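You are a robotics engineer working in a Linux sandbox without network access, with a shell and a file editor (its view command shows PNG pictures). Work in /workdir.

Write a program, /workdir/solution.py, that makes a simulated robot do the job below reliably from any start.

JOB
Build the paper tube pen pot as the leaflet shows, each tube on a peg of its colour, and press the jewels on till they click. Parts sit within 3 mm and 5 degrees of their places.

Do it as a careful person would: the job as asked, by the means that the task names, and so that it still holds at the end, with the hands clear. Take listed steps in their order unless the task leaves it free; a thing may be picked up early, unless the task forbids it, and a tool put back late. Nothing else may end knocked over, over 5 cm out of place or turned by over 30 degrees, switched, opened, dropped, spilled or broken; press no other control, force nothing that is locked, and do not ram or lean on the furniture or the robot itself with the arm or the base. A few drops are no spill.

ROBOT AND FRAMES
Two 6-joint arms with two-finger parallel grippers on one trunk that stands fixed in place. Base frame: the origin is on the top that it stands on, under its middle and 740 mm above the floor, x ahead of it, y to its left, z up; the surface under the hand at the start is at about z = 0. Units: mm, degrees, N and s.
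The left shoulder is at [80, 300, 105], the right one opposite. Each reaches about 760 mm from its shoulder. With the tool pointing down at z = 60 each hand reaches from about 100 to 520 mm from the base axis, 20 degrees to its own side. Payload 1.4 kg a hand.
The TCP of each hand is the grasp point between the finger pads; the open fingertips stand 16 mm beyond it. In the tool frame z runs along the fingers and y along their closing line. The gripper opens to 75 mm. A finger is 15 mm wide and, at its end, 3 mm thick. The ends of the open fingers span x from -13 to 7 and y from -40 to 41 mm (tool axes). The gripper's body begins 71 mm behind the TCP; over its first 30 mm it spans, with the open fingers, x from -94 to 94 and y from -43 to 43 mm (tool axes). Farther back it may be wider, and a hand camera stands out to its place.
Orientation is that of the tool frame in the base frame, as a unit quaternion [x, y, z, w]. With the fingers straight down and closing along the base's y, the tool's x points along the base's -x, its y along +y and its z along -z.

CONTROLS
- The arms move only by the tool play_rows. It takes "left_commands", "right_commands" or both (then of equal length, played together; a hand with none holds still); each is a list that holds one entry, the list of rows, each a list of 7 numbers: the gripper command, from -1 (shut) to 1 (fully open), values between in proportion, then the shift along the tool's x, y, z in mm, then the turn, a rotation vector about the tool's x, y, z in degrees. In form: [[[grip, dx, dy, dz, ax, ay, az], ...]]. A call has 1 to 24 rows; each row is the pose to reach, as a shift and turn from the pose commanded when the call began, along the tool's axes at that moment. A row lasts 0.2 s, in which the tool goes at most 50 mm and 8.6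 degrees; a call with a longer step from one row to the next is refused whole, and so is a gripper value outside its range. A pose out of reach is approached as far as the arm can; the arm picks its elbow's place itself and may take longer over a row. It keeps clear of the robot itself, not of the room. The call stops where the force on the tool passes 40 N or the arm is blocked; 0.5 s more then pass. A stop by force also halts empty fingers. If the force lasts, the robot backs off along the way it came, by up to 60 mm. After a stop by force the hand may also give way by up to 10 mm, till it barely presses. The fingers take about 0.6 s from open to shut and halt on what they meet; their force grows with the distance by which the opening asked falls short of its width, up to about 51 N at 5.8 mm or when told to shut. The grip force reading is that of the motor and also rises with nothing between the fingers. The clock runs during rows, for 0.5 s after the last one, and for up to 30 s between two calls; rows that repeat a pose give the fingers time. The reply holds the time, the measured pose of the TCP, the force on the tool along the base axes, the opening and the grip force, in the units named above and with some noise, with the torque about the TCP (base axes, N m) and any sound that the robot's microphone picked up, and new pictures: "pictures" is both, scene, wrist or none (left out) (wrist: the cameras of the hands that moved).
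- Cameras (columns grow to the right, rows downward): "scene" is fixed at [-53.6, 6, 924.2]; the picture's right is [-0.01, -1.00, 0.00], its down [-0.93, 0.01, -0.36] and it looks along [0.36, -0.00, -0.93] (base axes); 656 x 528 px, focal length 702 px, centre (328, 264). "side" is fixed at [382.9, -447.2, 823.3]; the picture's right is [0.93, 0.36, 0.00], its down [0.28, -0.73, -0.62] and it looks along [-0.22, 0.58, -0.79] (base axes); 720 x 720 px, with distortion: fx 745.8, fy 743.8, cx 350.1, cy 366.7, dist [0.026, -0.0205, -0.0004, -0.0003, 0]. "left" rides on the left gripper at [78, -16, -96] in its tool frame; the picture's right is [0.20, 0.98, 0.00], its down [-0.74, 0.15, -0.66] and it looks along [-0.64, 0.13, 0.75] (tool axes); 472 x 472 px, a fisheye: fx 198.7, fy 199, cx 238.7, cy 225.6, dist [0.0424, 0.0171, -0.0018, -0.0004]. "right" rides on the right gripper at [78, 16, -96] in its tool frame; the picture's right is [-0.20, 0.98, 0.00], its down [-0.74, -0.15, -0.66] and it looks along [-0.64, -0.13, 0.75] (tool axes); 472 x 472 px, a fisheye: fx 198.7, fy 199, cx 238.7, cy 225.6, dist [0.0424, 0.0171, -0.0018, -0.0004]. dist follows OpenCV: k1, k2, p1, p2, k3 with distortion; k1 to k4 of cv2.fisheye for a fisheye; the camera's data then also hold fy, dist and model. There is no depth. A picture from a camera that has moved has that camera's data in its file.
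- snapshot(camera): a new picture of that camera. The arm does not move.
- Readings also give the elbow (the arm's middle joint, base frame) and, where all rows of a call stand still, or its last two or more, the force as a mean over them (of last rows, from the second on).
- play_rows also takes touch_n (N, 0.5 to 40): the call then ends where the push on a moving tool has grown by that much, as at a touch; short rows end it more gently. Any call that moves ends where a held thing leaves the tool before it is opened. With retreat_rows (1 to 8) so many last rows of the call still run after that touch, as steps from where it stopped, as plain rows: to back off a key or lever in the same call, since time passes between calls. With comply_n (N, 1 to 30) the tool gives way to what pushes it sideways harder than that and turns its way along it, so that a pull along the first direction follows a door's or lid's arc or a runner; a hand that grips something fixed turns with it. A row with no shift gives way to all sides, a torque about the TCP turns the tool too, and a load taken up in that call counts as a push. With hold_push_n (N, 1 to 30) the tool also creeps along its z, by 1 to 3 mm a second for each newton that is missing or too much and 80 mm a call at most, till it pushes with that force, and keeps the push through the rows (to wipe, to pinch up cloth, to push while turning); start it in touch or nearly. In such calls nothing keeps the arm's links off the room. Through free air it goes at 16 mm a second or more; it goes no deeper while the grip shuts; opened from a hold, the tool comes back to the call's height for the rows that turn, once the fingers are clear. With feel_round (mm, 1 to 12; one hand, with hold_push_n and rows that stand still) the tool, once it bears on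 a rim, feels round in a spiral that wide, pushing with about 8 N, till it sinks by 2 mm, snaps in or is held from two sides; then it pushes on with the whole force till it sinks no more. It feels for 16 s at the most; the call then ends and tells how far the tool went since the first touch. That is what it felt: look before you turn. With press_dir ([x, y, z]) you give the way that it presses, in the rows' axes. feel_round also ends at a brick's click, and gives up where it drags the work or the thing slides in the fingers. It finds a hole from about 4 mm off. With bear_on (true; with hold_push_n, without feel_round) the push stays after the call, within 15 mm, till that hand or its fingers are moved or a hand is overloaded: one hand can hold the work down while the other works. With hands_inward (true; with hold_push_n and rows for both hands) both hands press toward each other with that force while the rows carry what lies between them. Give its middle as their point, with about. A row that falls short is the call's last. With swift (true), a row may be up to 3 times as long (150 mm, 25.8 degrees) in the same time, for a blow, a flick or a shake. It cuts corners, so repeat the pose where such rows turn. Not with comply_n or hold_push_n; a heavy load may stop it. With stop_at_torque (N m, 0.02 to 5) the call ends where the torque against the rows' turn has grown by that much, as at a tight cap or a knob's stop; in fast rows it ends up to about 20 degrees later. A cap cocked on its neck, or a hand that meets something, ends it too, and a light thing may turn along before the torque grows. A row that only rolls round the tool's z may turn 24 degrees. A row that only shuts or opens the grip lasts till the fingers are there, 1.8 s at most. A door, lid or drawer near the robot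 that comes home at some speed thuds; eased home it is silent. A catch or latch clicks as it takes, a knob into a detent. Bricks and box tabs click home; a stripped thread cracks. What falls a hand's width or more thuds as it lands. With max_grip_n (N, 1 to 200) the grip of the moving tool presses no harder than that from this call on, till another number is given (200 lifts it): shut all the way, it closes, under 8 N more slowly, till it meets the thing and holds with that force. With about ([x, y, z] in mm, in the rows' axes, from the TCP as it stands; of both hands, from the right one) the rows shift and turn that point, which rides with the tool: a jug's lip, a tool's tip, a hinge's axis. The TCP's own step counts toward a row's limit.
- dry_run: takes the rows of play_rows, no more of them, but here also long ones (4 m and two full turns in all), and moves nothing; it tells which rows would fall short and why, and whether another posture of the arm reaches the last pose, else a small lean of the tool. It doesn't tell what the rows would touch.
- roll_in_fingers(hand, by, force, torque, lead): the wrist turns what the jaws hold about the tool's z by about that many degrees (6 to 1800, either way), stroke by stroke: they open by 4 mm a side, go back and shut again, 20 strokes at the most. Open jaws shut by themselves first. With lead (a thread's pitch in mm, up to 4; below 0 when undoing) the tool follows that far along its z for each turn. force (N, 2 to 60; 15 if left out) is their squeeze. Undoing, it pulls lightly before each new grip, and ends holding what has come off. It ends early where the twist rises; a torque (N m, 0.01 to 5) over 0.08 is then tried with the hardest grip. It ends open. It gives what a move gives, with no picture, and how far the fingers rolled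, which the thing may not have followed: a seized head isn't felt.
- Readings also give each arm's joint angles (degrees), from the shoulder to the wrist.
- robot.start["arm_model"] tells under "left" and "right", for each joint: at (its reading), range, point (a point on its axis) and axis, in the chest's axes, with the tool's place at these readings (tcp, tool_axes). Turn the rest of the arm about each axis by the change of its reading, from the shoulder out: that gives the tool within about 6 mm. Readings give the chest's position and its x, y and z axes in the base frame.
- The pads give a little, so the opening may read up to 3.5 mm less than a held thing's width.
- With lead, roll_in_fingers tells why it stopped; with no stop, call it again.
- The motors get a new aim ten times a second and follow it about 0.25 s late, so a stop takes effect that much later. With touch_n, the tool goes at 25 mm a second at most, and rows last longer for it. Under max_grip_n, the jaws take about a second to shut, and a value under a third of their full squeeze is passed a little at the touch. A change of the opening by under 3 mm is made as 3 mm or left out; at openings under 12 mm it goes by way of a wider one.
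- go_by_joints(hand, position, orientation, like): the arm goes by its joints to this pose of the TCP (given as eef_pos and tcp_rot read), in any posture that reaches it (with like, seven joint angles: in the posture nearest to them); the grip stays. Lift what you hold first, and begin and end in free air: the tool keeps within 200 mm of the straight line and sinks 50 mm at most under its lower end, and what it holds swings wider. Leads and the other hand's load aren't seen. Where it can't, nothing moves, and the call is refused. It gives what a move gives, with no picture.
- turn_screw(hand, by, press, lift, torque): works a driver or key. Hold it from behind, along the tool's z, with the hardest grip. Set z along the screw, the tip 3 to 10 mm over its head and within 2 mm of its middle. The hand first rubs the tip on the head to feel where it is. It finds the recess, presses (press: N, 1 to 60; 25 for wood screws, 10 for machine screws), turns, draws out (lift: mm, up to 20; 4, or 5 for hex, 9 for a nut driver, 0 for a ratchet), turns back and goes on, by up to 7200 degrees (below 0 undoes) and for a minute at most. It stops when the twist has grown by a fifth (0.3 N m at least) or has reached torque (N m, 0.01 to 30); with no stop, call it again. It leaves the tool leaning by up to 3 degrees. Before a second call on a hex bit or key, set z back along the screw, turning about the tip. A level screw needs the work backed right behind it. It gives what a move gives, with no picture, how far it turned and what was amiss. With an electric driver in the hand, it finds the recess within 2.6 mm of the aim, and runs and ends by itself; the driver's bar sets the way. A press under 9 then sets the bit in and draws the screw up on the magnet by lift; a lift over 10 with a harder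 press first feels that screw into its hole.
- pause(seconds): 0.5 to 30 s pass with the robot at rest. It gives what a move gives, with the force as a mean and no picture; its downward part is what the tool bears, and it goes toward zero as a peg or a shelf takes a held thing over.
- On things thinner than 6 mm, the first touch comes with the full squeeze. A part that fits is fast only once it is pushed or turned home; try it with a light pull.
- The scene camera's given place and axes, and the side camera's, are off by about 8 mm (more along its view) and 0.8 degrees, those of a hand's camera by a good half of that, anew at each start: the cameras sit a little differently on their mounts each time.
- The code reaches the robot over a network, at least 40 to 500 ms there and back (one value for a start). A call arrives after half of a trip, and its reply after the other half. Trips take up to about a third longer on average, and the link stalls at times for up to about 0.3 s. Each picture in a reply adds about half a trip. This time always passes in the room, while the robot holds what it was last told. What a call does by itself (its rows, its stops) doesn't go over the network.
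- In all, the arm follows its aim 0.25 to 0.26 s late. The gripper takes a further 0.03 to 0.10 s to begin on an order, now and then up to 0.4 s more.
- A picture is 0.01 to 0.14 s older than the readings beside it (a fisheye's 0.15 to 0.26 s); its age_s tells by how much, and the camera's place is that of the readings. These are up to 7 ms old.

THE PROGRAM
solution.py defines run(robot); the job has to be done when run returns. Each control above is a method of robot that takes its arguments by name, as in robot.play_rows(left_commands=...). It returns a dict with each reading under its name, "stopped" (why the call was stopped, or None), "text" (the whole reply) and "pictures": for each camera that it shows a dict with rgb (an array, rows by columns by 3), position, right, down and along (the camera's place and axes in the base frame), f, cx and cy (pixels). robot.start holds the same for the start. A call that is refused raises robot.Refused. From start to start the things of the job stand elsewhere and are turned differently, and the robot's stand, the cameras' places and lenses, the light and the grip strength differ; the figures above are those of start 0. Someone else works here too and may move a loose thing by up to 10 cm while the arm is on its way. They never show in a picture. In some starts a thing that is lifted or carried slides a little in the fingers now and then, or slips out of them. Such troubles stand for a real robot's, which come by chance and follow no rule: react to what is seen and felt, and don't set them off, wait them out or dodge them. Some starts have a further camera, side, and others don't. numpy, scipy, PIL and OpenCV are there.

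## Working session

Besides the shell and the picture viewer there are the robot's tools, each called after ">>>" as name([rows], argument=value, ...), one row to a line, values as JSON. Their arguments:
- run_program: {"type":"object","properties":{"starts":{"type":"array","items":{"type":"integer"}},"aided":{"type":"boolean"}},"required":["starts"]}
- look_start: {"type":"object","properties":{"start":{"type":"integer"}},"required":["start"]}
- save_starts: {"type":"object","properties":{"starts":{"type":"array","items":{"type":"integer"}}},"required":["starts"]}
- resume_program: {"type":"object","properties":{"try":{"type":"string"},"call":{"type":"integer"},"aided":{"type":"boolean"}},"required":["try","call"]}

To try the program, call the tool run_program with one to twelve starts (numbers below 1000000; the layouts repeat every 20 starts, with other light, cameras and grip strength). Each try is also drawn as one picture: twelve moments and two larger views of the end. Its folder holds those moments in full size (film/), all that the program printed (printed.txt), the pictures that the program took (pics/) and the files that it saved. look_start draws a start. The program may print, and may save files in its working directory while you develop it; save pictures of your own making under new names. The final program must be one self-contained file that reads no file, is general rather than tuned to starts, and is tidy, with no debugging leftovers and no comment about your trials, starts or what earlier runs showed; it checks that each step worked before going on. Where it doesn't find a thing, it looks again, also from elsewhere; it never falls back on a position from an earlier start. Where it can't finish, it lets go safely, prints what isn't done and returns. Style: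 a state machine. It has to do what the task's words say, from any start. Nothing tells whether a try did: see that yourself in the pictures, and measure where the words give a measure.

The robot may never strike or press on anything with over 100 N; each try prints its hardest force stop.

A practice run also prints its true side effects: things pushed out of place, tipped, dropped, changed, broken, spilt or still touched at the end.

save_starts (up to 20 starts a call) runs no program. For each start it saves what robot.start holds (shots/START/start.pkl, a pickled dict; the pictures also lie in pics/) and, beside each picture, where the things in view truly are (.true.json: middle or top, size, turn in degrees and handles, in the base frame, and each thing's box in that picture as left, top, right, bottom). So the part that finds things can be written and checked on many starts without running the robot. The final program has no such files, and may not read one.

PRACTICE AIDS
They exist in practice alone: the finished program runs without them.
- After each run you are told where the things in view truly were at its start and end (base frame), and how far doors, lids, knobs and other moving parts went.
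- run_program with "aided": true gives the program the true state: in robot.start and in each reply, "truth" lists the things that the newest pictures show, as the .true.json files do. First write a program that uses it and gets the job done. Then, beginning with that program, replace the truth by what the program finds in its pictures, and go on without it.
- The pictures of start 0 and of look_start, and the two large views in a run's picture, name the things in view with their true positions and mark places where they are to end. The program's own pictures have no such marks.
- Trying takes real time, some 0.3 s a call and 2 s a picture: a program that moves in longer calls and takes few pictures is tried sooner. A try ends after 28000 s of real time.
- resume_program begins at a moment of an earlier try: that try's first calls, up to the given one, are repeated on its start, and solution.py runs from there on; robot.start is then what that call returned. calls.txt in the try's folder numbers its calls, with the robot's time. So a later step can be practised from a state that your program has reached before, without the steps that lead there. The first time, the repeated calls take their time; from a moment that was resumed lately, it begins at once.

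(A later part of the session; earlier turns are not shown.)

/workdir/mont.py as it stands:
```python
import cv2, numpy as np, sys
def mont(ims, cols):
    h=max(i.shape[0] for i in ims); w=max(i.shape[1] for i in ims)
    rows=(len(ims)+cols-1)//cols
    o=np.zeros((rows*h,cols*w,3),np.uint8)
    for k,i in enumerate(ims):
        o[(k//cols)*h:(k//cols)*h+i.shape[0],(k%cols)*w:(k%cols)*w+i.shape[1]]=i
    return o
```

View /workdir/v/m0.png

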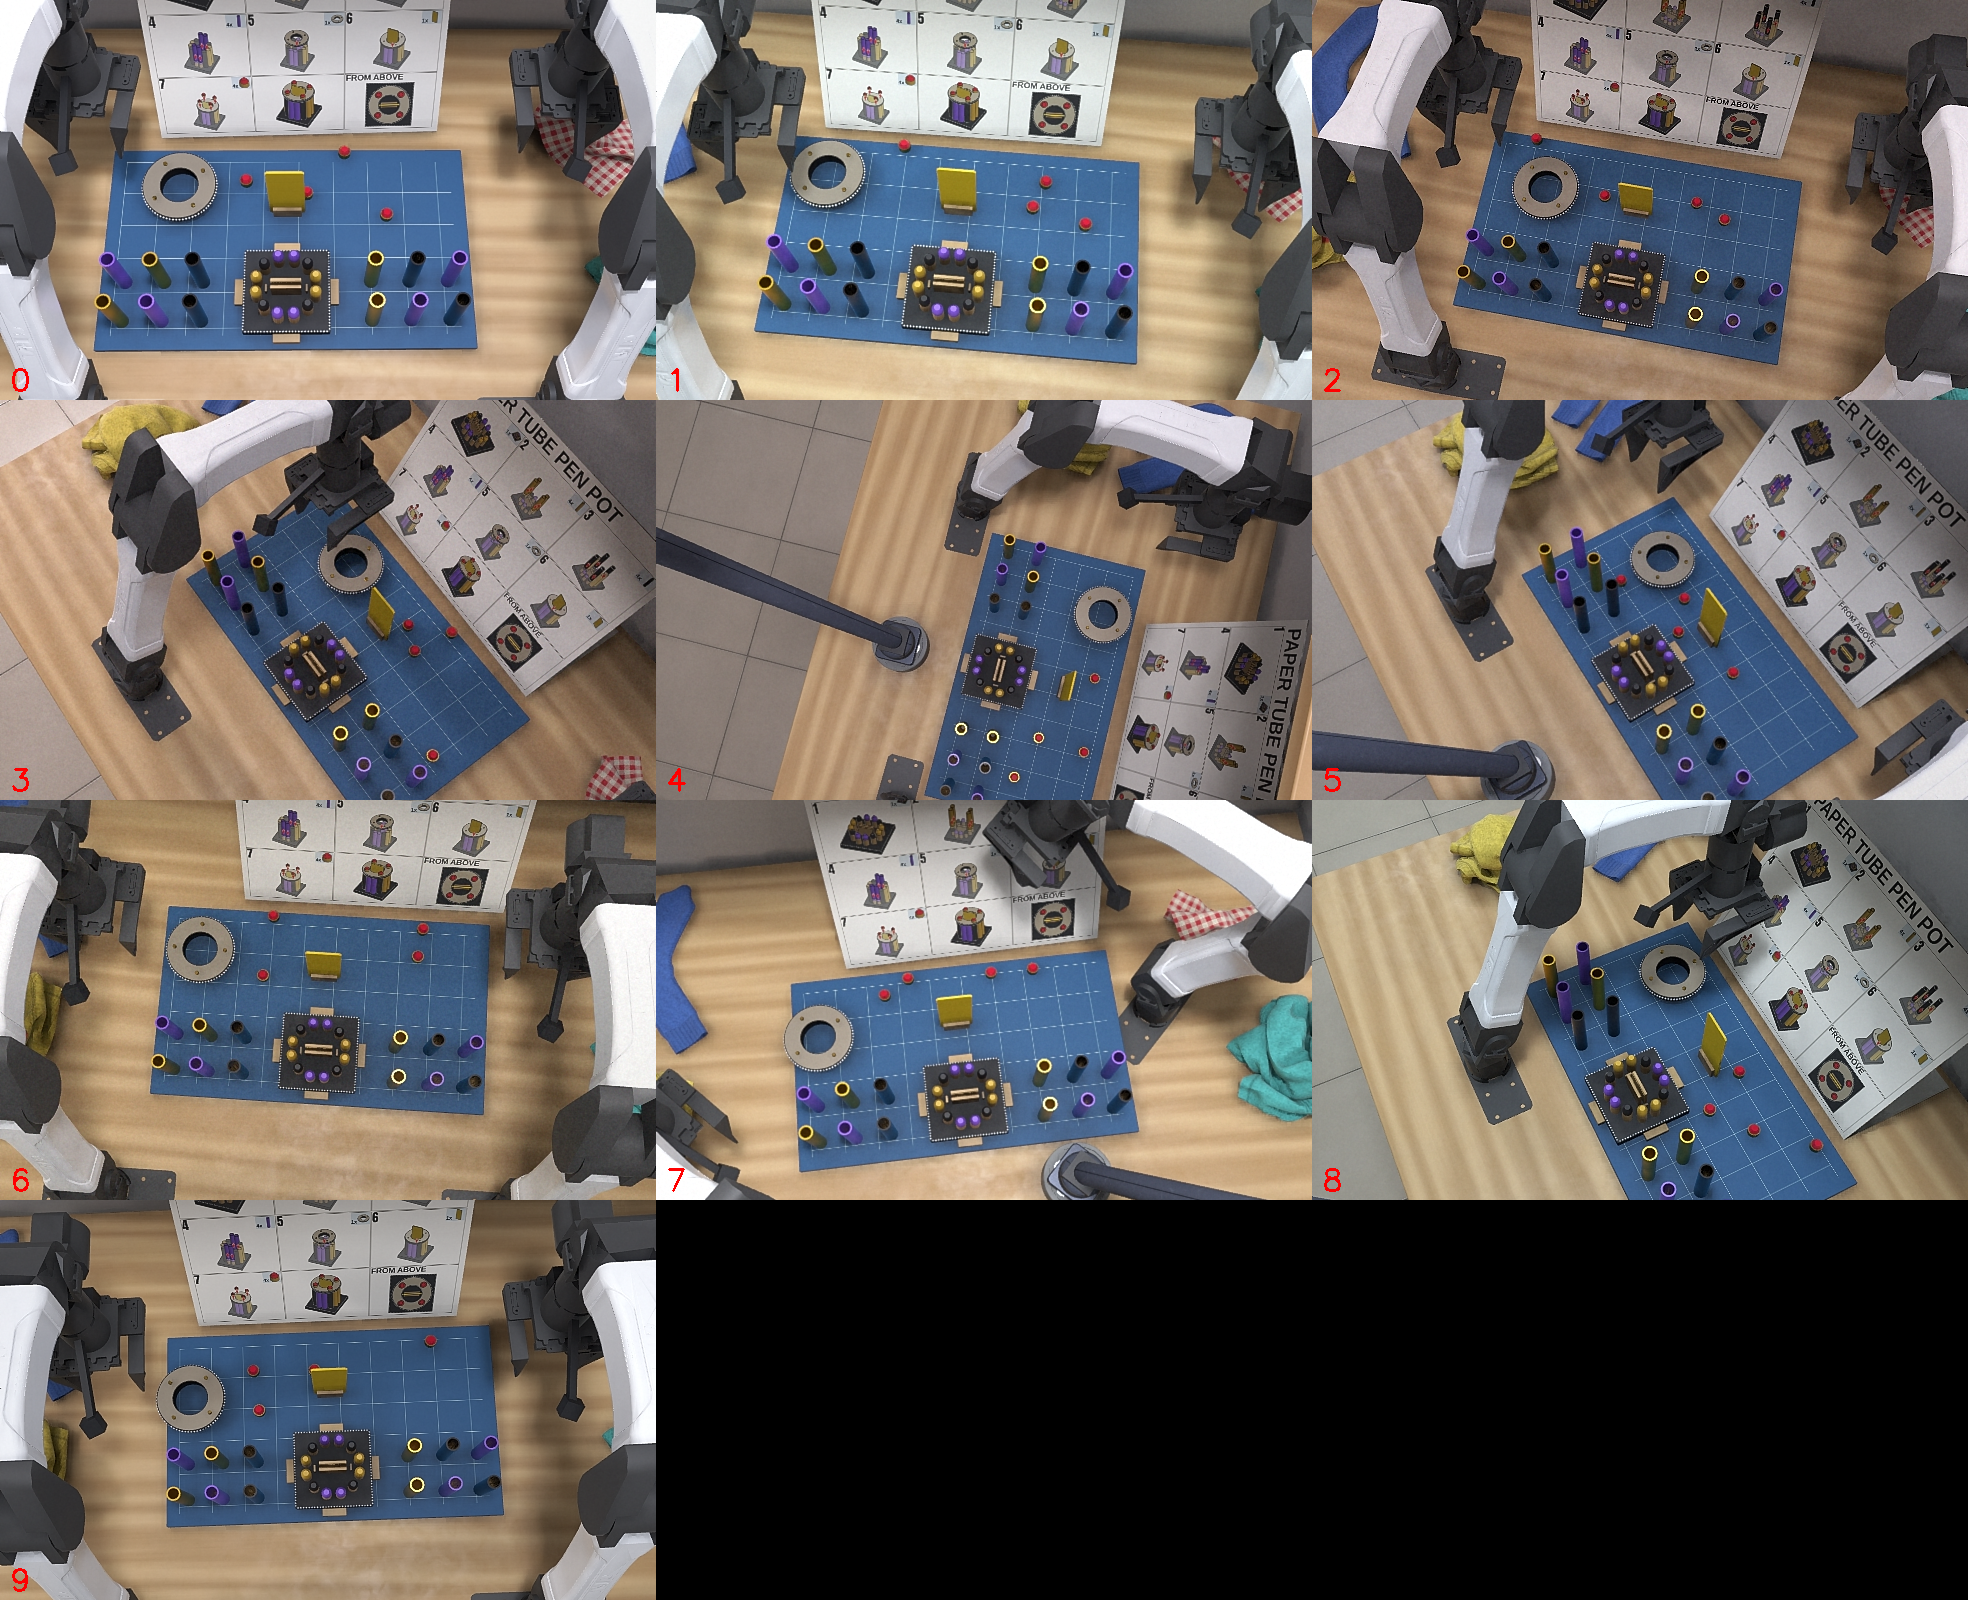

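View /workdir/v/m1.png

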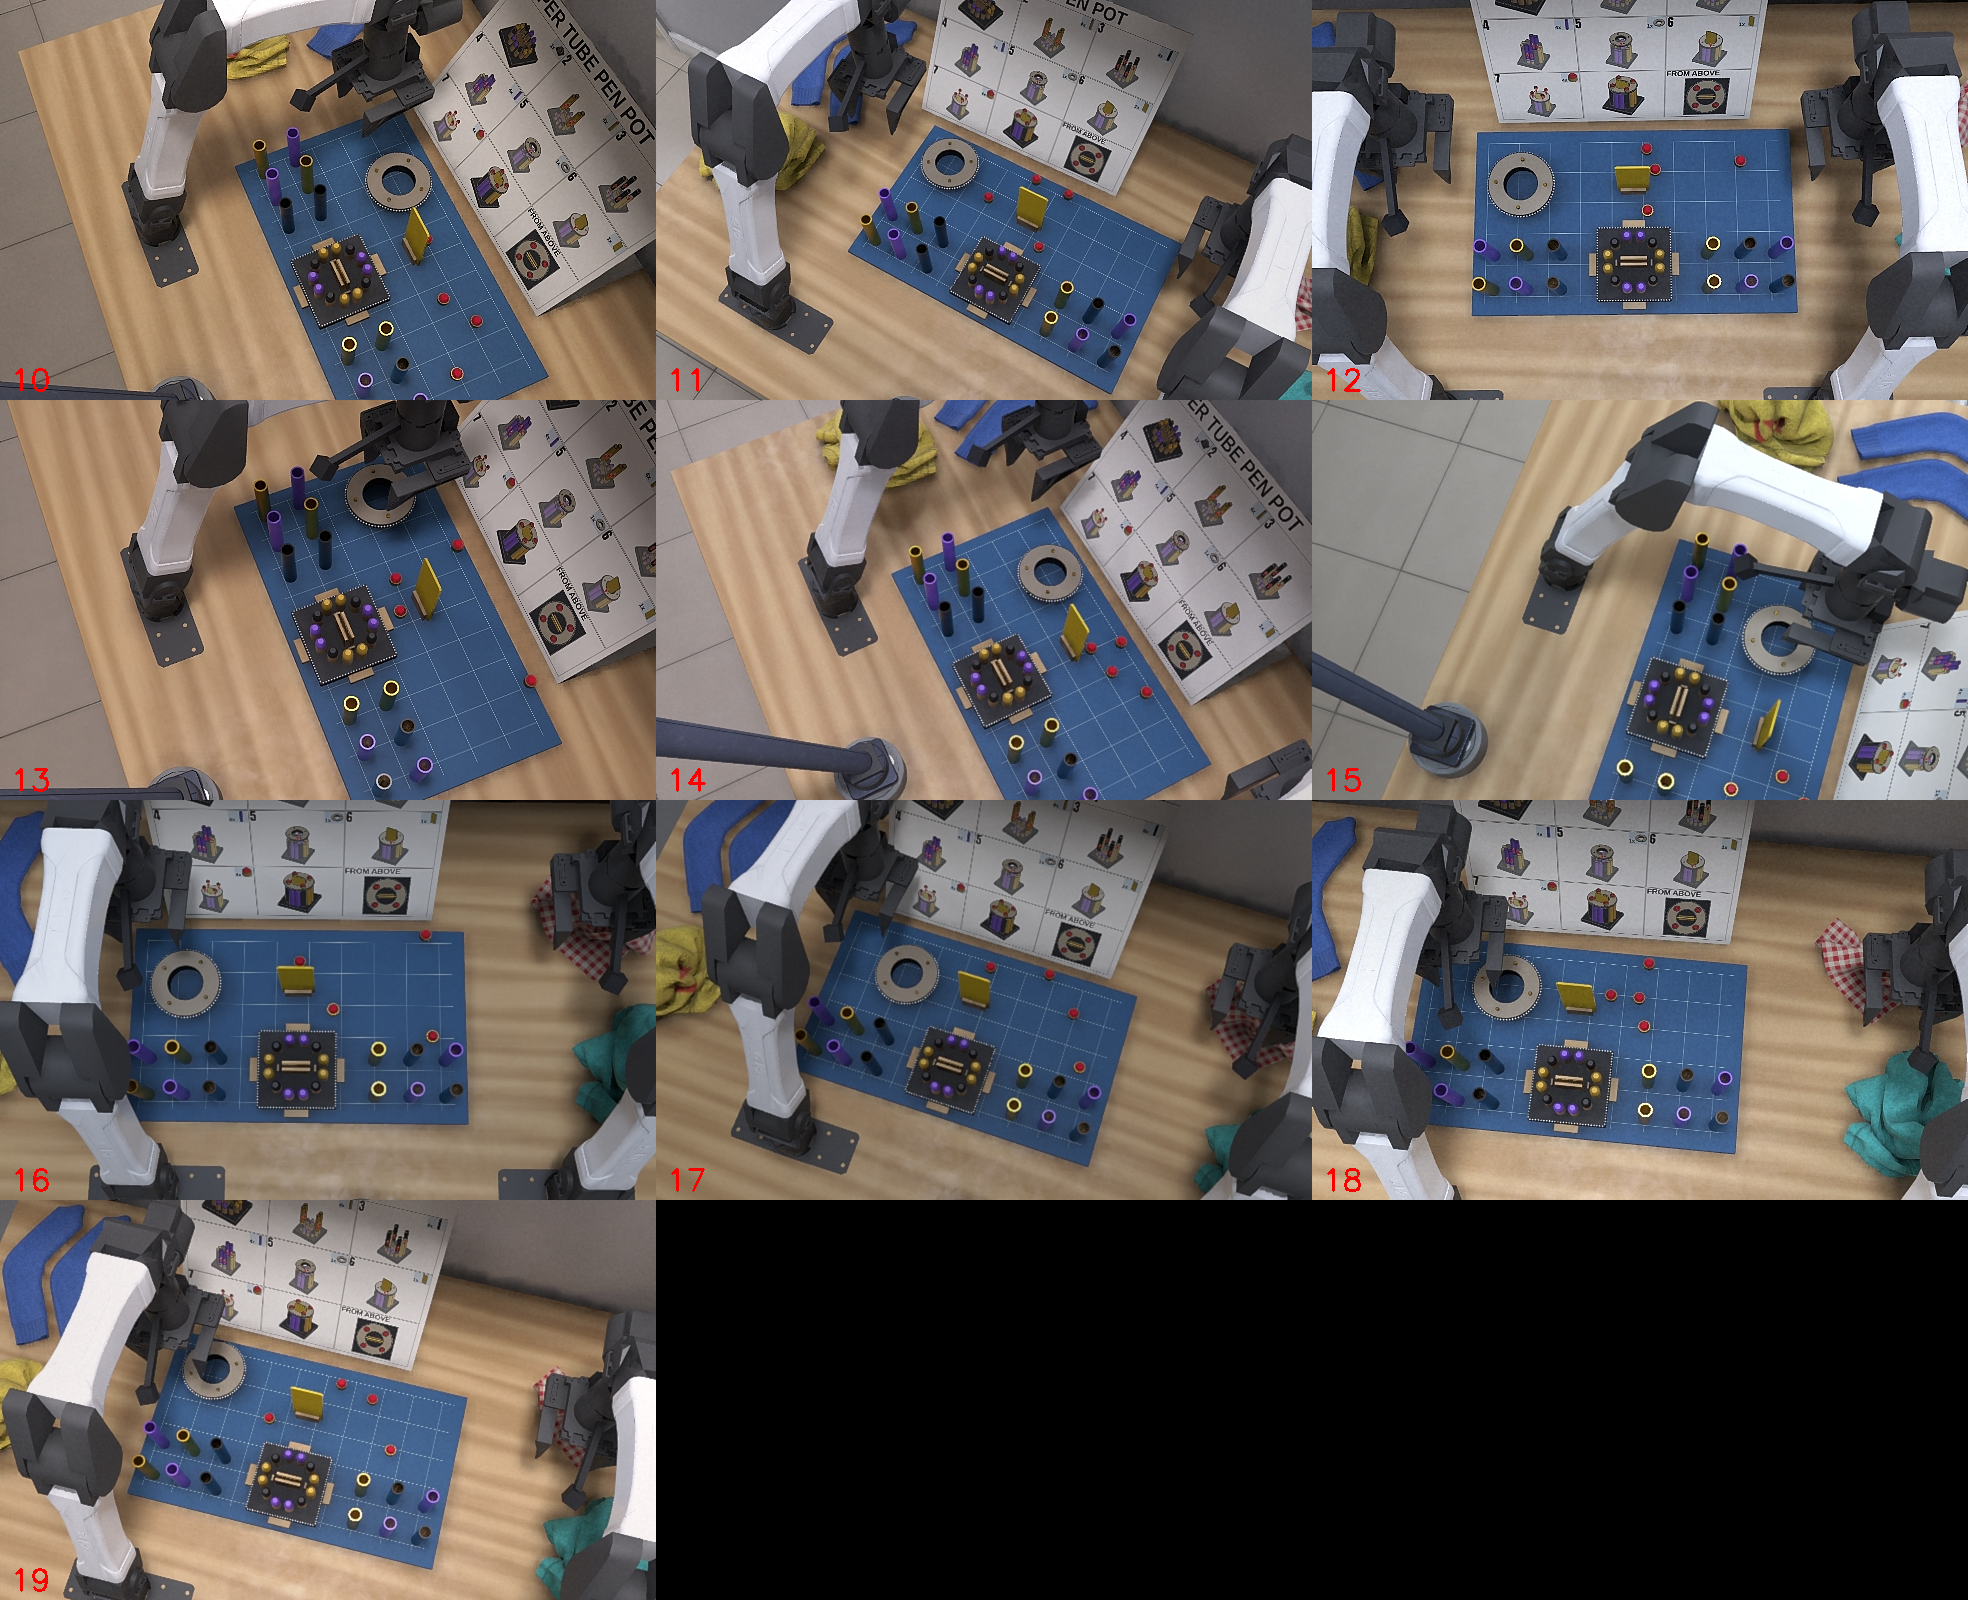

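View /workdir/v/a.png

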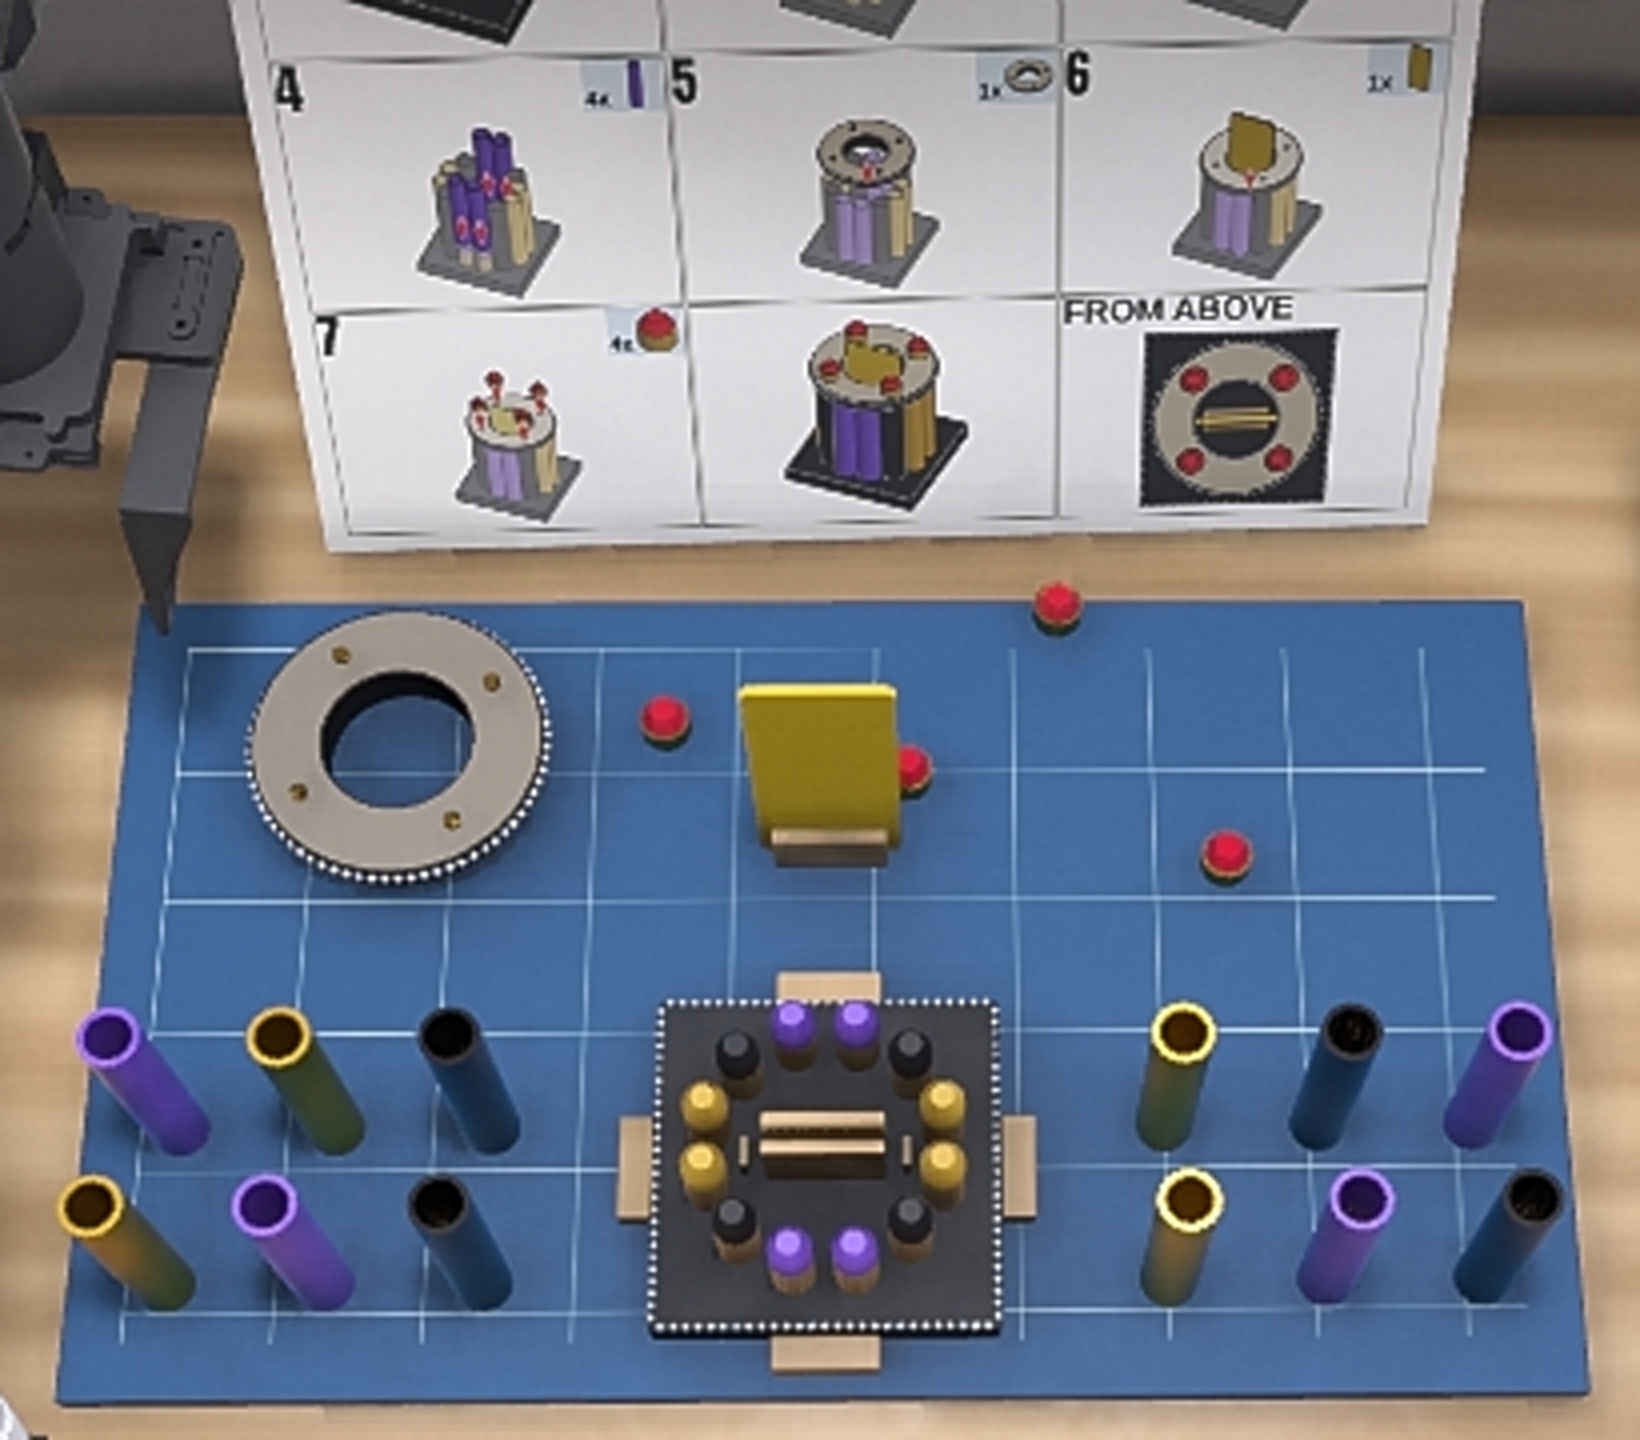

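```bash
cd /workdir; python3 -c "
import pickle, json, glob, numpy as np
for s in range(20):
    st=pickle.load(open(f'shots/{s}/start.pkl','rb'))
    th={}
    for f in glob.glob(f'shots/{s}/pics/*.true.json'):
        for t in json.load(open(f))['things']:
            th[(t['name'],tuple(t['centre']))]=t
    print('==',s,list(st['pictures']),'L',st['left_eef_pos'],'R',st['right_eef_pos'],st['chest position'],st['chest axes'][0])
    p=st['pictures']['scene']; print('  cam',p['position'],p['along'],p['f'],p['rgb'].shape, p.get('dist'))
    d={}
    for (n,c),t in sorted(th.items()):
        d.setdefault(n,[]).append((int(c[0]),int(c[1]),int(c[2]),int(t['yaw'])))
    for n,v in d.items(): print('  ',n,v, [t['size'] for (m,c),t in th.items() if m==n][0])
" | cut -c1-220
```

```text
== 0 ['scene', 'right', 'left', 'side'] L [399.0, 297.9, 124.1] R [397.6, -297.8, 131.5] [0.1, -0.1, 105.0] [1.0, 0.0, 0.0]
  cam [-53.6   6.  924.2] [ 0.3559 -0.0048 -0.9345] 702.0 (528, 656, 3) None
   black paper tube [(199, -174, 53, -90), (199, 162, 53, -90), (254, -121, 53, -90), (254, 162, 53, -90)] [20.0, 19.0, 90.0]
   glitter rim [(393, 200, 20, -102)] [104.0, 104.0, 23.0]
   gold paper tube [(199, -68, 53, -90), (199, 268, 53, -90), (254, -68, 53, -90), (254, 215, 53, -90)] [20.0, 19.0, 90.0]
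   pot divider [(359, 47, 68, -90)] [50.0, 3.0, 120.0]
   purple paper tube [(199, -121, 53, -90), (199, 215, 53, -90), (254, -174, 53, -90), (254, 268, 53, -90)] [20.0, 19.0, 90.0]
   red jewel [(406, 107, 16, -178), (452, -35, 16, 99)] [18.0, 18.0, 16.0]
== 1 ['scene', 'right', 'left', 'side'] L [397.3, 297.9, 132.1] R [398.1, -298.0, 130.8] [-0.1, -0.0, 105.0] [1.0, 0.0, 0.0]
  cam [-18.3 -20.3 926.2] [ 0.372   0.0338 -0.9276] 712.4 (528, 656, 3) None
   black paper tube [(249, -174, 53, -90), (249, 162, 53, -90), (304, -121, 53, -90), (304, 162, 53, -90)] [20.0, 19.0, 90.0]
   glitter rim [(443, 238, 20, -88)] [104.0, 104.0, 23.0]
   gold paper tube [(249, -68, 53, -90), (249, 268, 53, -90), (304, -68, 53, -90), (304, 215, 53, -90)] [20.0, 19.0, 90.0]
   pot divider [(409, 47, 68, -90)] [50.0, 3.0, 120.0]
   purple paper tube [(249, -121, 53, -90), (249, 215, 53, -90), (304, -174, 53, -90), (304, 268, 53, -90)] [20.0, 19.0, 90.0]
   red jewel [(400, -132, 16, 45), (502, 136, 16, 9)] [18.0, 18.0, 16.0]
== 2 ['scene', 'right', 'left', 'side'] L [399.4, 297.9, 119.4] R [396.9, -297.2, 131.6] [-0.0, -0.0, 105.1] [1.0, 0.0, 0.0]
  cam [ 52.6 -31.4 971.4] [ 0.2186  0.0426 -0.9749] 618.6 (528, 656, 3) None
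   black paper tube [(199, -174, 53, -90), (199, 162, 53, -90), (254, -121, 53, -90), (254, 162, 53, -90)] [20.0, 19.0, 90.0]
   glitter rim [(369, 197, 20, -90)] [104.0, 104.0, 23.0]
   gold paper tube [(199, -68, 53, -90), (199, 268, 53, -90), (254, -68, 53, -90), (254, 215, 53, -90)] [20.0, 19.0, 90.0]
   pot divider [(359, 47, 68, -90)] [50.0, 3.0, 120.0]
   purple paper tube [(199, -121, 53, -90), (199, 215, 53, -90), (254, -174, 53, -90), (254, 268, 53, -90)] [20.0, 19.0, 90.0]
   red jewel [(390, -45, 16, -8), (452, 232, 16, -69)] [18.0, 18.0, 16.0]
== 3 ['scene', 'right', 'left', 'side'] L [398.1, 297.9, 134.3] R [397.1, -298.1, 131.4] [-0.3, 0.2, 104.8] [1.0, 0.0, 0.0]
  cam [ 123.1 -111.7  980.5] [ 0.1811  0.2512 -0.9509] 650.2 (528, 656, 3) None
   black paper tube [(249, -74, 53, -90), (249, 262, 53, -90), (304, -21, 53, -90), (304, 262, 53, -90)] [20.0, 19.0, 90.0]
   glitter rim [(439, 259, 20, -132)] [104.0, 104.0, 23.0]
   gold paper tube [(249, 32, 53, -90), (249, 368, 53, -90), (304, 32, 53, -90), (304, 315, 53, -90)] [20.0, 19.0, 90.0]
   pot divider [(409, 147, 68, -90)] [50.0, 3.0, 120.0]
   purple paper tube [(249, -21, 53, -90), (249, 315, 53, -90), (304, -74, 53, -90), (304, 368, 53, -90)] [20.0, 19.0, 90.0]
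   red jewel [(451, 122, 16, -67), (499, 72, 16, -172)] [18.0, 18.0, 16.0]
== 4 ['scene', 'right', 'left', 'side'] L [396.9, 297.8, 131.7] R [398.3, -298.2, 130.6] [-0.0, 0.1, 105.1] [1.0, 0.0, 0.0]
  cam [ 185.3  -65.8 1000.8] [-0.0182  0.0729 -0.9972] 531.4 (528, 656, 3) None
   black paper tube [(149, -224, 53, -90), (149, 112, 53, -90), (204, -171, 53, -90), (204, 112, 53, -90)] [20.0, 19.0, 90.0]
   glitter rim [(347, 146, 20, 99)] [104.0, 104.0, 23.0]
   gold paper tube [(149, -118, 53, -90), (149, 218, 53, -90), (204, -118, 53, -90), (204, 165, 53, -90)] [20.0, 19.0, 90.0]
   pot divider [(309, -3, 68, -90)] [50.0, 3.0, 120.0]
   purple paper tube [(149, -171, 53, -90), (149, 165, 53, -90), (204, -224, 53, -90), (204, 218, 53, -90)] [20.0, 19.0, 90.0]
   red jewel [(261, -183, 16, 142), (373, -108, 16, 71)] [18.0, 18.0, 16.0]
== 5 ['scene', 'right', 'left', 'side'] L [399.4, 297.7, 121.6] R [396.8, -298.1, 131.4] [0.3, 0.1, 105.2] [1.0, 0.0, 0.0]
  cam [  47.  -247.5  916.5] [ 0.2019  0.3297 -0.9223] 622.7 (528, 656, 3) None
   black paper tube [(199, -174, 53, -90), (199, 162, 53, -90), (254, -121, 53, -90), (254, 162, 53, -90)] [20.0, 19.0, 90.0]
   glitter rim [(369, 197, 20, -90)] [104.0, 104.0, 23.0]
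   gold paper tube [(199, -68, 53, -90), (199, 268, 53, -90), (254, -68, 53, -90), (254, 215, 53, -90)] [20.0, 19.0, 90.0]
   pot divider [(359, 47, 68, -90)] [50.0, 3.0, 120.0]
   purple paper tube [(199, -121, 53, -90), (199, 215, 53, -90), (254, -174, 53, -90), (254, 268, 53, -90)] [20.0, 19.0, 90.0]
   red jewel [(292, 202, 16, -140), (362, 120, 16, -178)] [18.0, 18.0, 16.0]
== 6 ['scene', 'right', 'left', 'side'] L [397.3, 297.6, 137.5] R [397.4, -297.7, 129.7] [-0.1, 0.2, 104.9] [1.0, 0.0, 0.0]
  cam [146.9 -34.6 983.5] [ 0.1471  0.0112 -0.9891] 642.8 (528, 656, 3) None
   black paper tube [(249, -224, 53, -90), (249, 112, 53, -90), (304, -171, 53, -90), (304, 112, 53, -90)] [20.0, 19.0, 90.0]
   glitter rim [(436, 191, 20, -46)] [104.0, 104.0, 23.0]
   gold paper tube [(249, -118, 53, -90), (249, 218, 53, -90), (304, -118, 53, -90), (304, 165, 53, -90)] [20.0, 19.0, 90.0]
   pot divider [(409, -3, 68, -90)] [50.0, 3.0, 120.0]
   purple paper tube [(249, -171, 53, -90), (249, 165, 53, -90), (304, -224, 53, -90), (304, 218, 53, -90)] [20.0, 19.0, 90.0]
   red jewel [(403, 92, 16, -24), (448, -146, 16, -156)] [18.0, 18.0, 16.0]
== 7 ['scene', 'right', 'left', 'side'] L [399.6, 297.7, 115.3] R [307.3, -298.1, 180.5] [-0.2, -0.0, 105.0] [1.0, 0.0, 0.0]
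  cam [ 49.  164.3 986.3] [ 0.1601 -0.2057 -0.9654] 664.6 (528, 656, 3) None
   black paper tube [(18, -122, 53, -135), (94, -124, 53, -135), (255, 115, 53, -135), (294, 76, 53, -135)] [20.0, 19.0, 90.0]
   glitter rim [(436, 71, 20, 125)] [104.0, 104.0, 23.0]
   gold paper tube [(93, -47, 53, -135), (132, -86, 53, -135), (330, 190, 53, -135), (332, 114, 53, -135)] [20.0, 19.0, 90.0]
   pot divider [(287, -79, 68, -135)] [50.0, 3.0, 120.0]
   purple paper tube [(55, -85, 53, -135), (57, -161, 53, -135), (293, 153, 53, -135), (369, 151, 53, -135)] [20.0, 19.0, 90.0]
   red jewel [(250, -227, 16, -43), (405, -46, 16, 137)] [18.0, 18.0, 16.0]
== 8 ['scene', 'right', 'left', 'side'] L [398.0, 297.9, 135.0] R [397.5, -298.1, 131.7] [-0.2, -0.1, 105.1] [1.0, 0.0, 0.0]
  cam [  45.7 -222.6  955.2] [ 0.196   0.4063 -0.8925] 692.1 (528, 656, 3) None
   black paper tube [(199, -74, 53, -90), (199, 262, 53, -90), (254, -21, 53, -90), (254, 262, 53, -90)] [20.0, 19.0, 90.0]
   glitter rim [(383, 313, 20, 135)] [104.0, 104.0, 23.0]
   gold paper tube [(199, 32, 53, -90), (199, 368, 53, -90), (254, 32, 53, -90), (254, 315, 53, -90)] [20.0, 19.0, 90.0]
   pot divider [(359, 147, 68, -90)] [50.0, 3.0, 120.0]
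   purple paper tube [(199, -21, 53, -90), (199, 315, 53, -90), (254, -74, 53, -90), (254, 368, 53, -90)] [20.0, 19.0, 90.0]
   red jewel [(323, 79, 16, 85), (434, -36, 16, -140)] [18.0, 18.0, 16.0]
== 9 ['scene', 'right', 'left', 'side'] L [399.2, 297.8, 121.4] R [398.8, -298.5, 130.9] [0.1, 0.1, 105.0] [1.0, 0.0, 0.0]
  cam [153.4  -3.5 953.4] [ 0.1459 -0.0026 -0.9893] 629.5 (528, 656, 3) None
   black paper tube [(249, -224, 53, -90), (249, 112, 53, -90), (304, -171, 53, -90), (304, 112, 53, -90)] [20.0, 19.0, 90.0]
   glitter rim [(404, 211, 20, -84)] [104.0, 104.0, 23.0]
   gold paper tube [(249, -118, 53, -90), (249, 218, 53, -90), (304, -118, 53, -90), (304, 165, 53, -90)] [20.0, 19.0, 90.0]
   pot divider [(409, -3, 68, -90)] [50.0, 3.0, 120.0]
   purple paper tube [(249, -171, 53, -90), (249, 165, 53, -90), (304, -224, 53, -90), (304, 218, 53, -90)] [20.0, 19.0, 90.0]
   red jewel [(383, 107, 16, 96), (444, 20, 16, -26)] [18.0, 18.0, 16.0]
== 10 ['scene', 'right', 'left', 'side'] L [396.3, 297.5, 131.9] R [398.4, -297.8, 131.0] [0.0, 0.2, 105.2] [1.0, 0.0, 0.0]
  cam [ 132.3 -216.   974.7] [ 0.149  0.336 -0.93 ] 672.3 (528, 656, 3) None
   black paper tube [(249, -124, 53, -90), (249, 212, 53, -90), (304, -71, 53, -90), (304, 212, 53, -90)] [20.0, 19.0, 90.0]
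   glitter rim [(440, 212, 20, -94)] [104.0, 104.0, 23.0]
   gold paper tube [(249, -18, 53, -90), (249, 318, 53, -90), (304, -18, 53, -90), (304, 265, 53, -90)] [20.0, 19.0, 90.0]
   pot divider [(409, 97, 68, -90)] [50.0, 3.0, 120.0]
   purple paper tube [(249, -71, 53, -90), (249, 265, 53, -90), (304, -124, 53, -90), (304, 318, 53, -90)] [20.0, 19.0, 90.0]
   red jewel [(385, -102, 16, -114), (448, -43, 16, -40)] [18.0, 18.0, 16.0]
== 11 ['scene', 'right', 'left', 'side'] L [398.1, 297.6, 133.3] R [398.7, -297.7, 130.6] [0.1, -0.1, 105.2] [1.0, 0.0, 0.0]
  cam [-7.000e-01 -1.397e+02  9.391e+02] [ 0.3159  0.177  -0.9321] 563.1 (528, 656, 3) None
   black paper tube [(249, -224, 53, -90), (249, 112, 53, -90), (304, -171, 53, -90), (304, 112, 53, -90)] [20.0, 19.0, 90.0]
   glitter rim [(442, 178, 20, 75)] [104.0, 104.0, 23.0]
   gold paper tube [(249, -118, 53, -90), (249, 218, 53, -90), (304, -118, 53, -90), (304, 165, 53, -90)] [20.0, 19.0, 90.0]
   pot divider [(409, -3, 68, -90)] [50.0, 3.0, 120.0]
   purple paper tube [(249, -171, 53, -90), (249, 165, 53, -90), (304, -224, 53, -90), (304, 218, 53, -90)] [20.0, 19.0, 90.0]
   red jewel [(377, -40, 16, 125), (494, 25, 16, 51)] [18.0, 18.0, 16.0]
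== 12 ['scene', 'right', 'left', 'side'] L [397.2, 297.7, 131.5] R [398.6, -298.0, 130.4] [-0.0, -0.1, 104.9] [1.0, 0.0, 0.0]
  cam [152.1 -19.2 954.4] [ 0.1544 -0.0011 -0.988 ] 616.4 (528, 656, 3) None
   black paper tube [(249, -224, 53, -90), (249, 112, 53, -90), (304, -171, 53, -90), (304, 112, 53, -90)] [20.0, 19.0, 90.0]
   glitter rim [(416, 175, 20, 41)] [104.0, 104.0, 23.0]
   gold paper tube [(249, -118, 53, -90), (249, 218, 53, -90), (304, -118, 53, -90), (304, 165, 53, -90)] [20.0, 19.0, 90.0]
   pot divider [(409, -3, 68, -90)] [50.0, 3.0, 120.0]
   purple paper tube [(249, -171, 53, -90), (249, 165, 53, -90), (304, -224, 53, -90), (304, 218, 53, -90)] [20.0, 19.0, 90.0]
   red jewel [(373, -25, 16, -12), (453, -175, 16, 6)] [18.0, 18.0, 16.0]
== 13 ['scene', 'right', 'left', 'side'] L [397.8, 297.5, 131.4] R [398.9, -297.3, 130.7] [0.1, -0.1, 104.9] [1.0, 0.0, 0.0]
  cam [ 140.9 -150.   992.7] [ 0.1061  0.2645 -0.9585] 725.3 (528, 656, 3) None
   black paper tube [(249, -74, 53, -90), (249, 262, 53, -90), (304, -21, 53, -90), (304, 262, 53, -90)] [20.0, 19.0, 90.0]
   glitter rim [(420, 330, 20, -141)] [104.0, 104.0, 23.0]
   gold paper tube [(249, 32, 53, -90), (249, 368, 53, -90), (304, 32, 53, -90), (304, 315, 53, -90)] [20.0, 19.0, 90.0]
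   pot divider [(409, 147, 68, -90)] [50.0, 3.0, 120.0]
   purple paper tube [(249, -21, 53, -90), (249, 315, 53, -90), (304, -74, 53, -90), (304, 368, 53, -90)] [20.0, 19.0, 90.0]
   red jewel [(497, 215, 16, -26), (505, -13, 16, 0)] [18.0, 18.0, 16.0]
== 14 ['scene', 'right', 'left', 'side'] L [398.7, 298.1, 131.2] R [398.2, -297.7, 130.8] [-0.0, -0.1, 105.0] [1.0, 0.0, 0.0]
  cam [  64.6 -245.7  945.4] [ 0.1668  0.3288 -0.9296] 633.3 (528, 656, 3) None
   black paper tube [(199, -174, 53, -90), (199, 162, 53, -90), (254, -121, 53, -90), (254, 162, 53, -90)] [20.0, 19.0, 90.0]
   glitter rim [(393, 177, 20, 100)] [104.0, 104.0, 23.0]
   gold paper tube [(199, -68, 53, -90), (199, 268, 53, -90), (254, -68, 53, -90), (254, 215, 53, -90)] [20.0, 19.0, 90.0]
   pot divider [(359, 47, 68, -90)] [50.0, 3.0, 120.0]
   purple paper tube [(199, -121, 53, -90), (199, 215, 53, -90), (254, -174, 53, -90), (254, 268, 53, -90)] [20.0, 19.0, 90.0]
   red jewel [(389, 32, 16, -101), (437, 20, 16, 137)] [18.0, 18.0, 16.0]
== 15 ['scene', 'right', 'left', 'side'] L [399.5, 297.5, 116.6] R [398.4, -298.1, 131.0] [0.1, 0.0, 105.1] [1.0, 0.0, 0.0]
  cam [ 307.2  -86.8 1021. ] [-0.0851  0.2635 -0.9609] 725.3 (528, 656, 3) None
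   black paper tube [(249, -74, 53, -90), (249, 262, 53, -90), (304, -21, 53, -90), (304, 262, 53, -90)] [20.0, 19.0, 90.0]
   glitter rim [(396, 287, 20, -112)] [104.0, 104.0, 23.0]
   gold paper tube [(249, 32, 53, -90), (249, 368, 53, -90), (304, 32, 53, -90), (304, 315, 53, -90)] [20.0, 19.0, 90.0]
   pot divider [(409, 147, 68, -90)] [50.0, 3.0, 120.0]
   purple paper tube [(249, -21, 53, -90), (249, 315, 53, -90), (304, -74, 53, -90), (304, 368, 53, -90)] [20.0, 19.0, 90.0]
   red jewel [(391, 60, 16, -109), (453, 99, 16, 172)] [18.0, 18.0, 16.0]
== 16 ['scene', 'right', 'left', 'side'] L [397.8, 298.0, 131.8] R [398.1, -297.7, 130.8] [-0.0, 0.1, 104.9] [1.0, 0.0, 0.0]
  cam [ 78.6  46.9 984.7] [ 0.1671 -0.0011 -0.9859] 662.5 (528, 656, 3) None
   black paper tube [(199, -124, 53, -90), (199, 212, 53, -90), (254, -71, 53, -90), (254, 212, 53, -90)] [20.0, 19.0, 90.0]
   glitter rim [(366, 267, 20, -170)] [104.0, 104.0, 23.0]
   gold paper tube [(199, -18, 53, -90), (199, 318, 53, -90), (254, -18, 53, -90), (254, 265, 53, -90)] [20.0, 19.0, 90.0]
   pot divider [(359, 97, 68, -90)] [50.0, 3.0, 120.0]
   purple paper tube [(199, -71, 53, -90), (199, 265, 53, -90), (254, -124, 53, -90), (254, 318, 53, -90)] [20.0, 19.0, 90.0]
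   red jewel [(404, 96, 16, 149), (450, -97, 16, -96)] [18.0, 18.0, 16.0]
== 17 ['scene', 'right', 'left', 'side'] L [399.7, 297.9, 106.7] R [397.8, -297.8, 131.1] [-0.2, 0.1, 105.0] [1.0, 0.0, 0.0]
  cam [ 35.3 -30.1 974.9] [ 0.2359  0.0814 -0.9684] 609.1 (528, 656, 3) None
   black paper tube [(199, -124, 53, -90), (199, 212, 53, -90), (254, -71, 53, -90), (254, 212, 53, -90)] [20.0, 19.0, 90.0]
   glitter rim [(368, 220, 20, 91)] [104.0, 104.0, 23.0]
   gold paper tube [(199, -18, 53, -90), (199, 318, 53, -90), (254, -18, 53, -90), (254, 265, 53, -90)] [20.0, 19.0, 90.0]
   pot divider [(359, 97, 68, -90)] [50.0, 3.0, 120.0]
   purple paper tube [(199, -71, 53, -90), (199, 265, 53, -90), (254, -124, 53, -90), (254, 318, 53, -90)] [20.0, 19.0, 90.0]
   red jewel [(307, -99, 16, 21), (392, -64, 16, 172)] [18.0, 18.0, 16.0]
== 18 ['scene', 'right', 'left', 'side'] L [398.6, 297.5, 130.8] R [399.0, -297.8, 130.5] [0.0, -0.1, 104.9] [1.0, 0.0, 0.0]
  cam [115.8  37.5 984.4] [ 0.205   0.0193 -0.9786] 653.5 (528, 656, 3) None
   black paper tube [(249, -74, 53, -90), (249, 262, 53, -90), (304, -21, 53, -90), (304, 262, 53, -90)] [20.0, 19.0, 90.0]
   glitter rim [(430, 263, 20, 32)] [104.0, 104.0, 23.0]
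   gold paper tube [(249, 32, 53, -90), (249, 368, 53, -90), (304, 32, 53, -90), (304, 315, 53, -90)] [20.0, 19.0, 90.0]
   pot divider [(409, 147, 68, -90)] [50.0, 3.0, 120.0]
   purple paper tube [(249, -21, 53, -90), (249, 315, 53, -90), (304, -74, 53, -90), (304, 368, 53, -90)] [20.0, 19.0, 90.0]
   red jewel [(435, 58, 16, -140), (435, 102, 16, -178)] [18.0, 18.0, 16.0]
== 19 ['scene', 'right', 'left', 'side'] L [398.4, 298.2, 134.6] R [398.2, -297.7, 131.0] [-0.1, 0.2, 105.0] [1.0, 0.0, 0.0]
  cam [  84.5  -11.  1010.5] [ 0.2399  0.0596 -0.969 ] 632.1 (528, 656, 3) None
   black paper tube [(249, -124, 53, -90), (249, 212, 53, -90), (304, -71, 53, -90), (304, 212, 53, -90)] [20.0, 19.0, 90.0]
   glitter rim [(446, 271, 20, 73)] [104.0, 104.0, 23.0]
   gold paper tube [(249, -18, 53, -90), (249, 318, 53, -90), (304, -18, 53, -90), (304, 265, 53, -90)] [20.0, 19.0, 90.0]
   pot divider [(409, 97, 68, -90)] [50.0, 3.0, 120.0]
   purple paper tube [(249, -71, 53, -90), (249, 265, 53, -90), (304, -124, 53, -90), (304, 318, 53, -90)] [20.0, 19.0, 90.0]
   red jewel [(388, 159, 16, -131), (463, -1, 16, -81)] [18.0, 18.0, 16.0]
```

```bash
cd /workdir; python3 -c "
import cv2
from mont import mont
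a=cv2.imread('shots/3/pics/000_scene.png')[0:300,380:656]
b=cv2.imread('shots/14/pics/000_scene.png')[0:300,380:656]
cv2.imwrite('v/a.png',cv2.resize(mont([a,b],2),None,fx=3.5,fy=3.5,interpolation=cv2.INTER_CUBIC))
"
```

```text
(no output)
```

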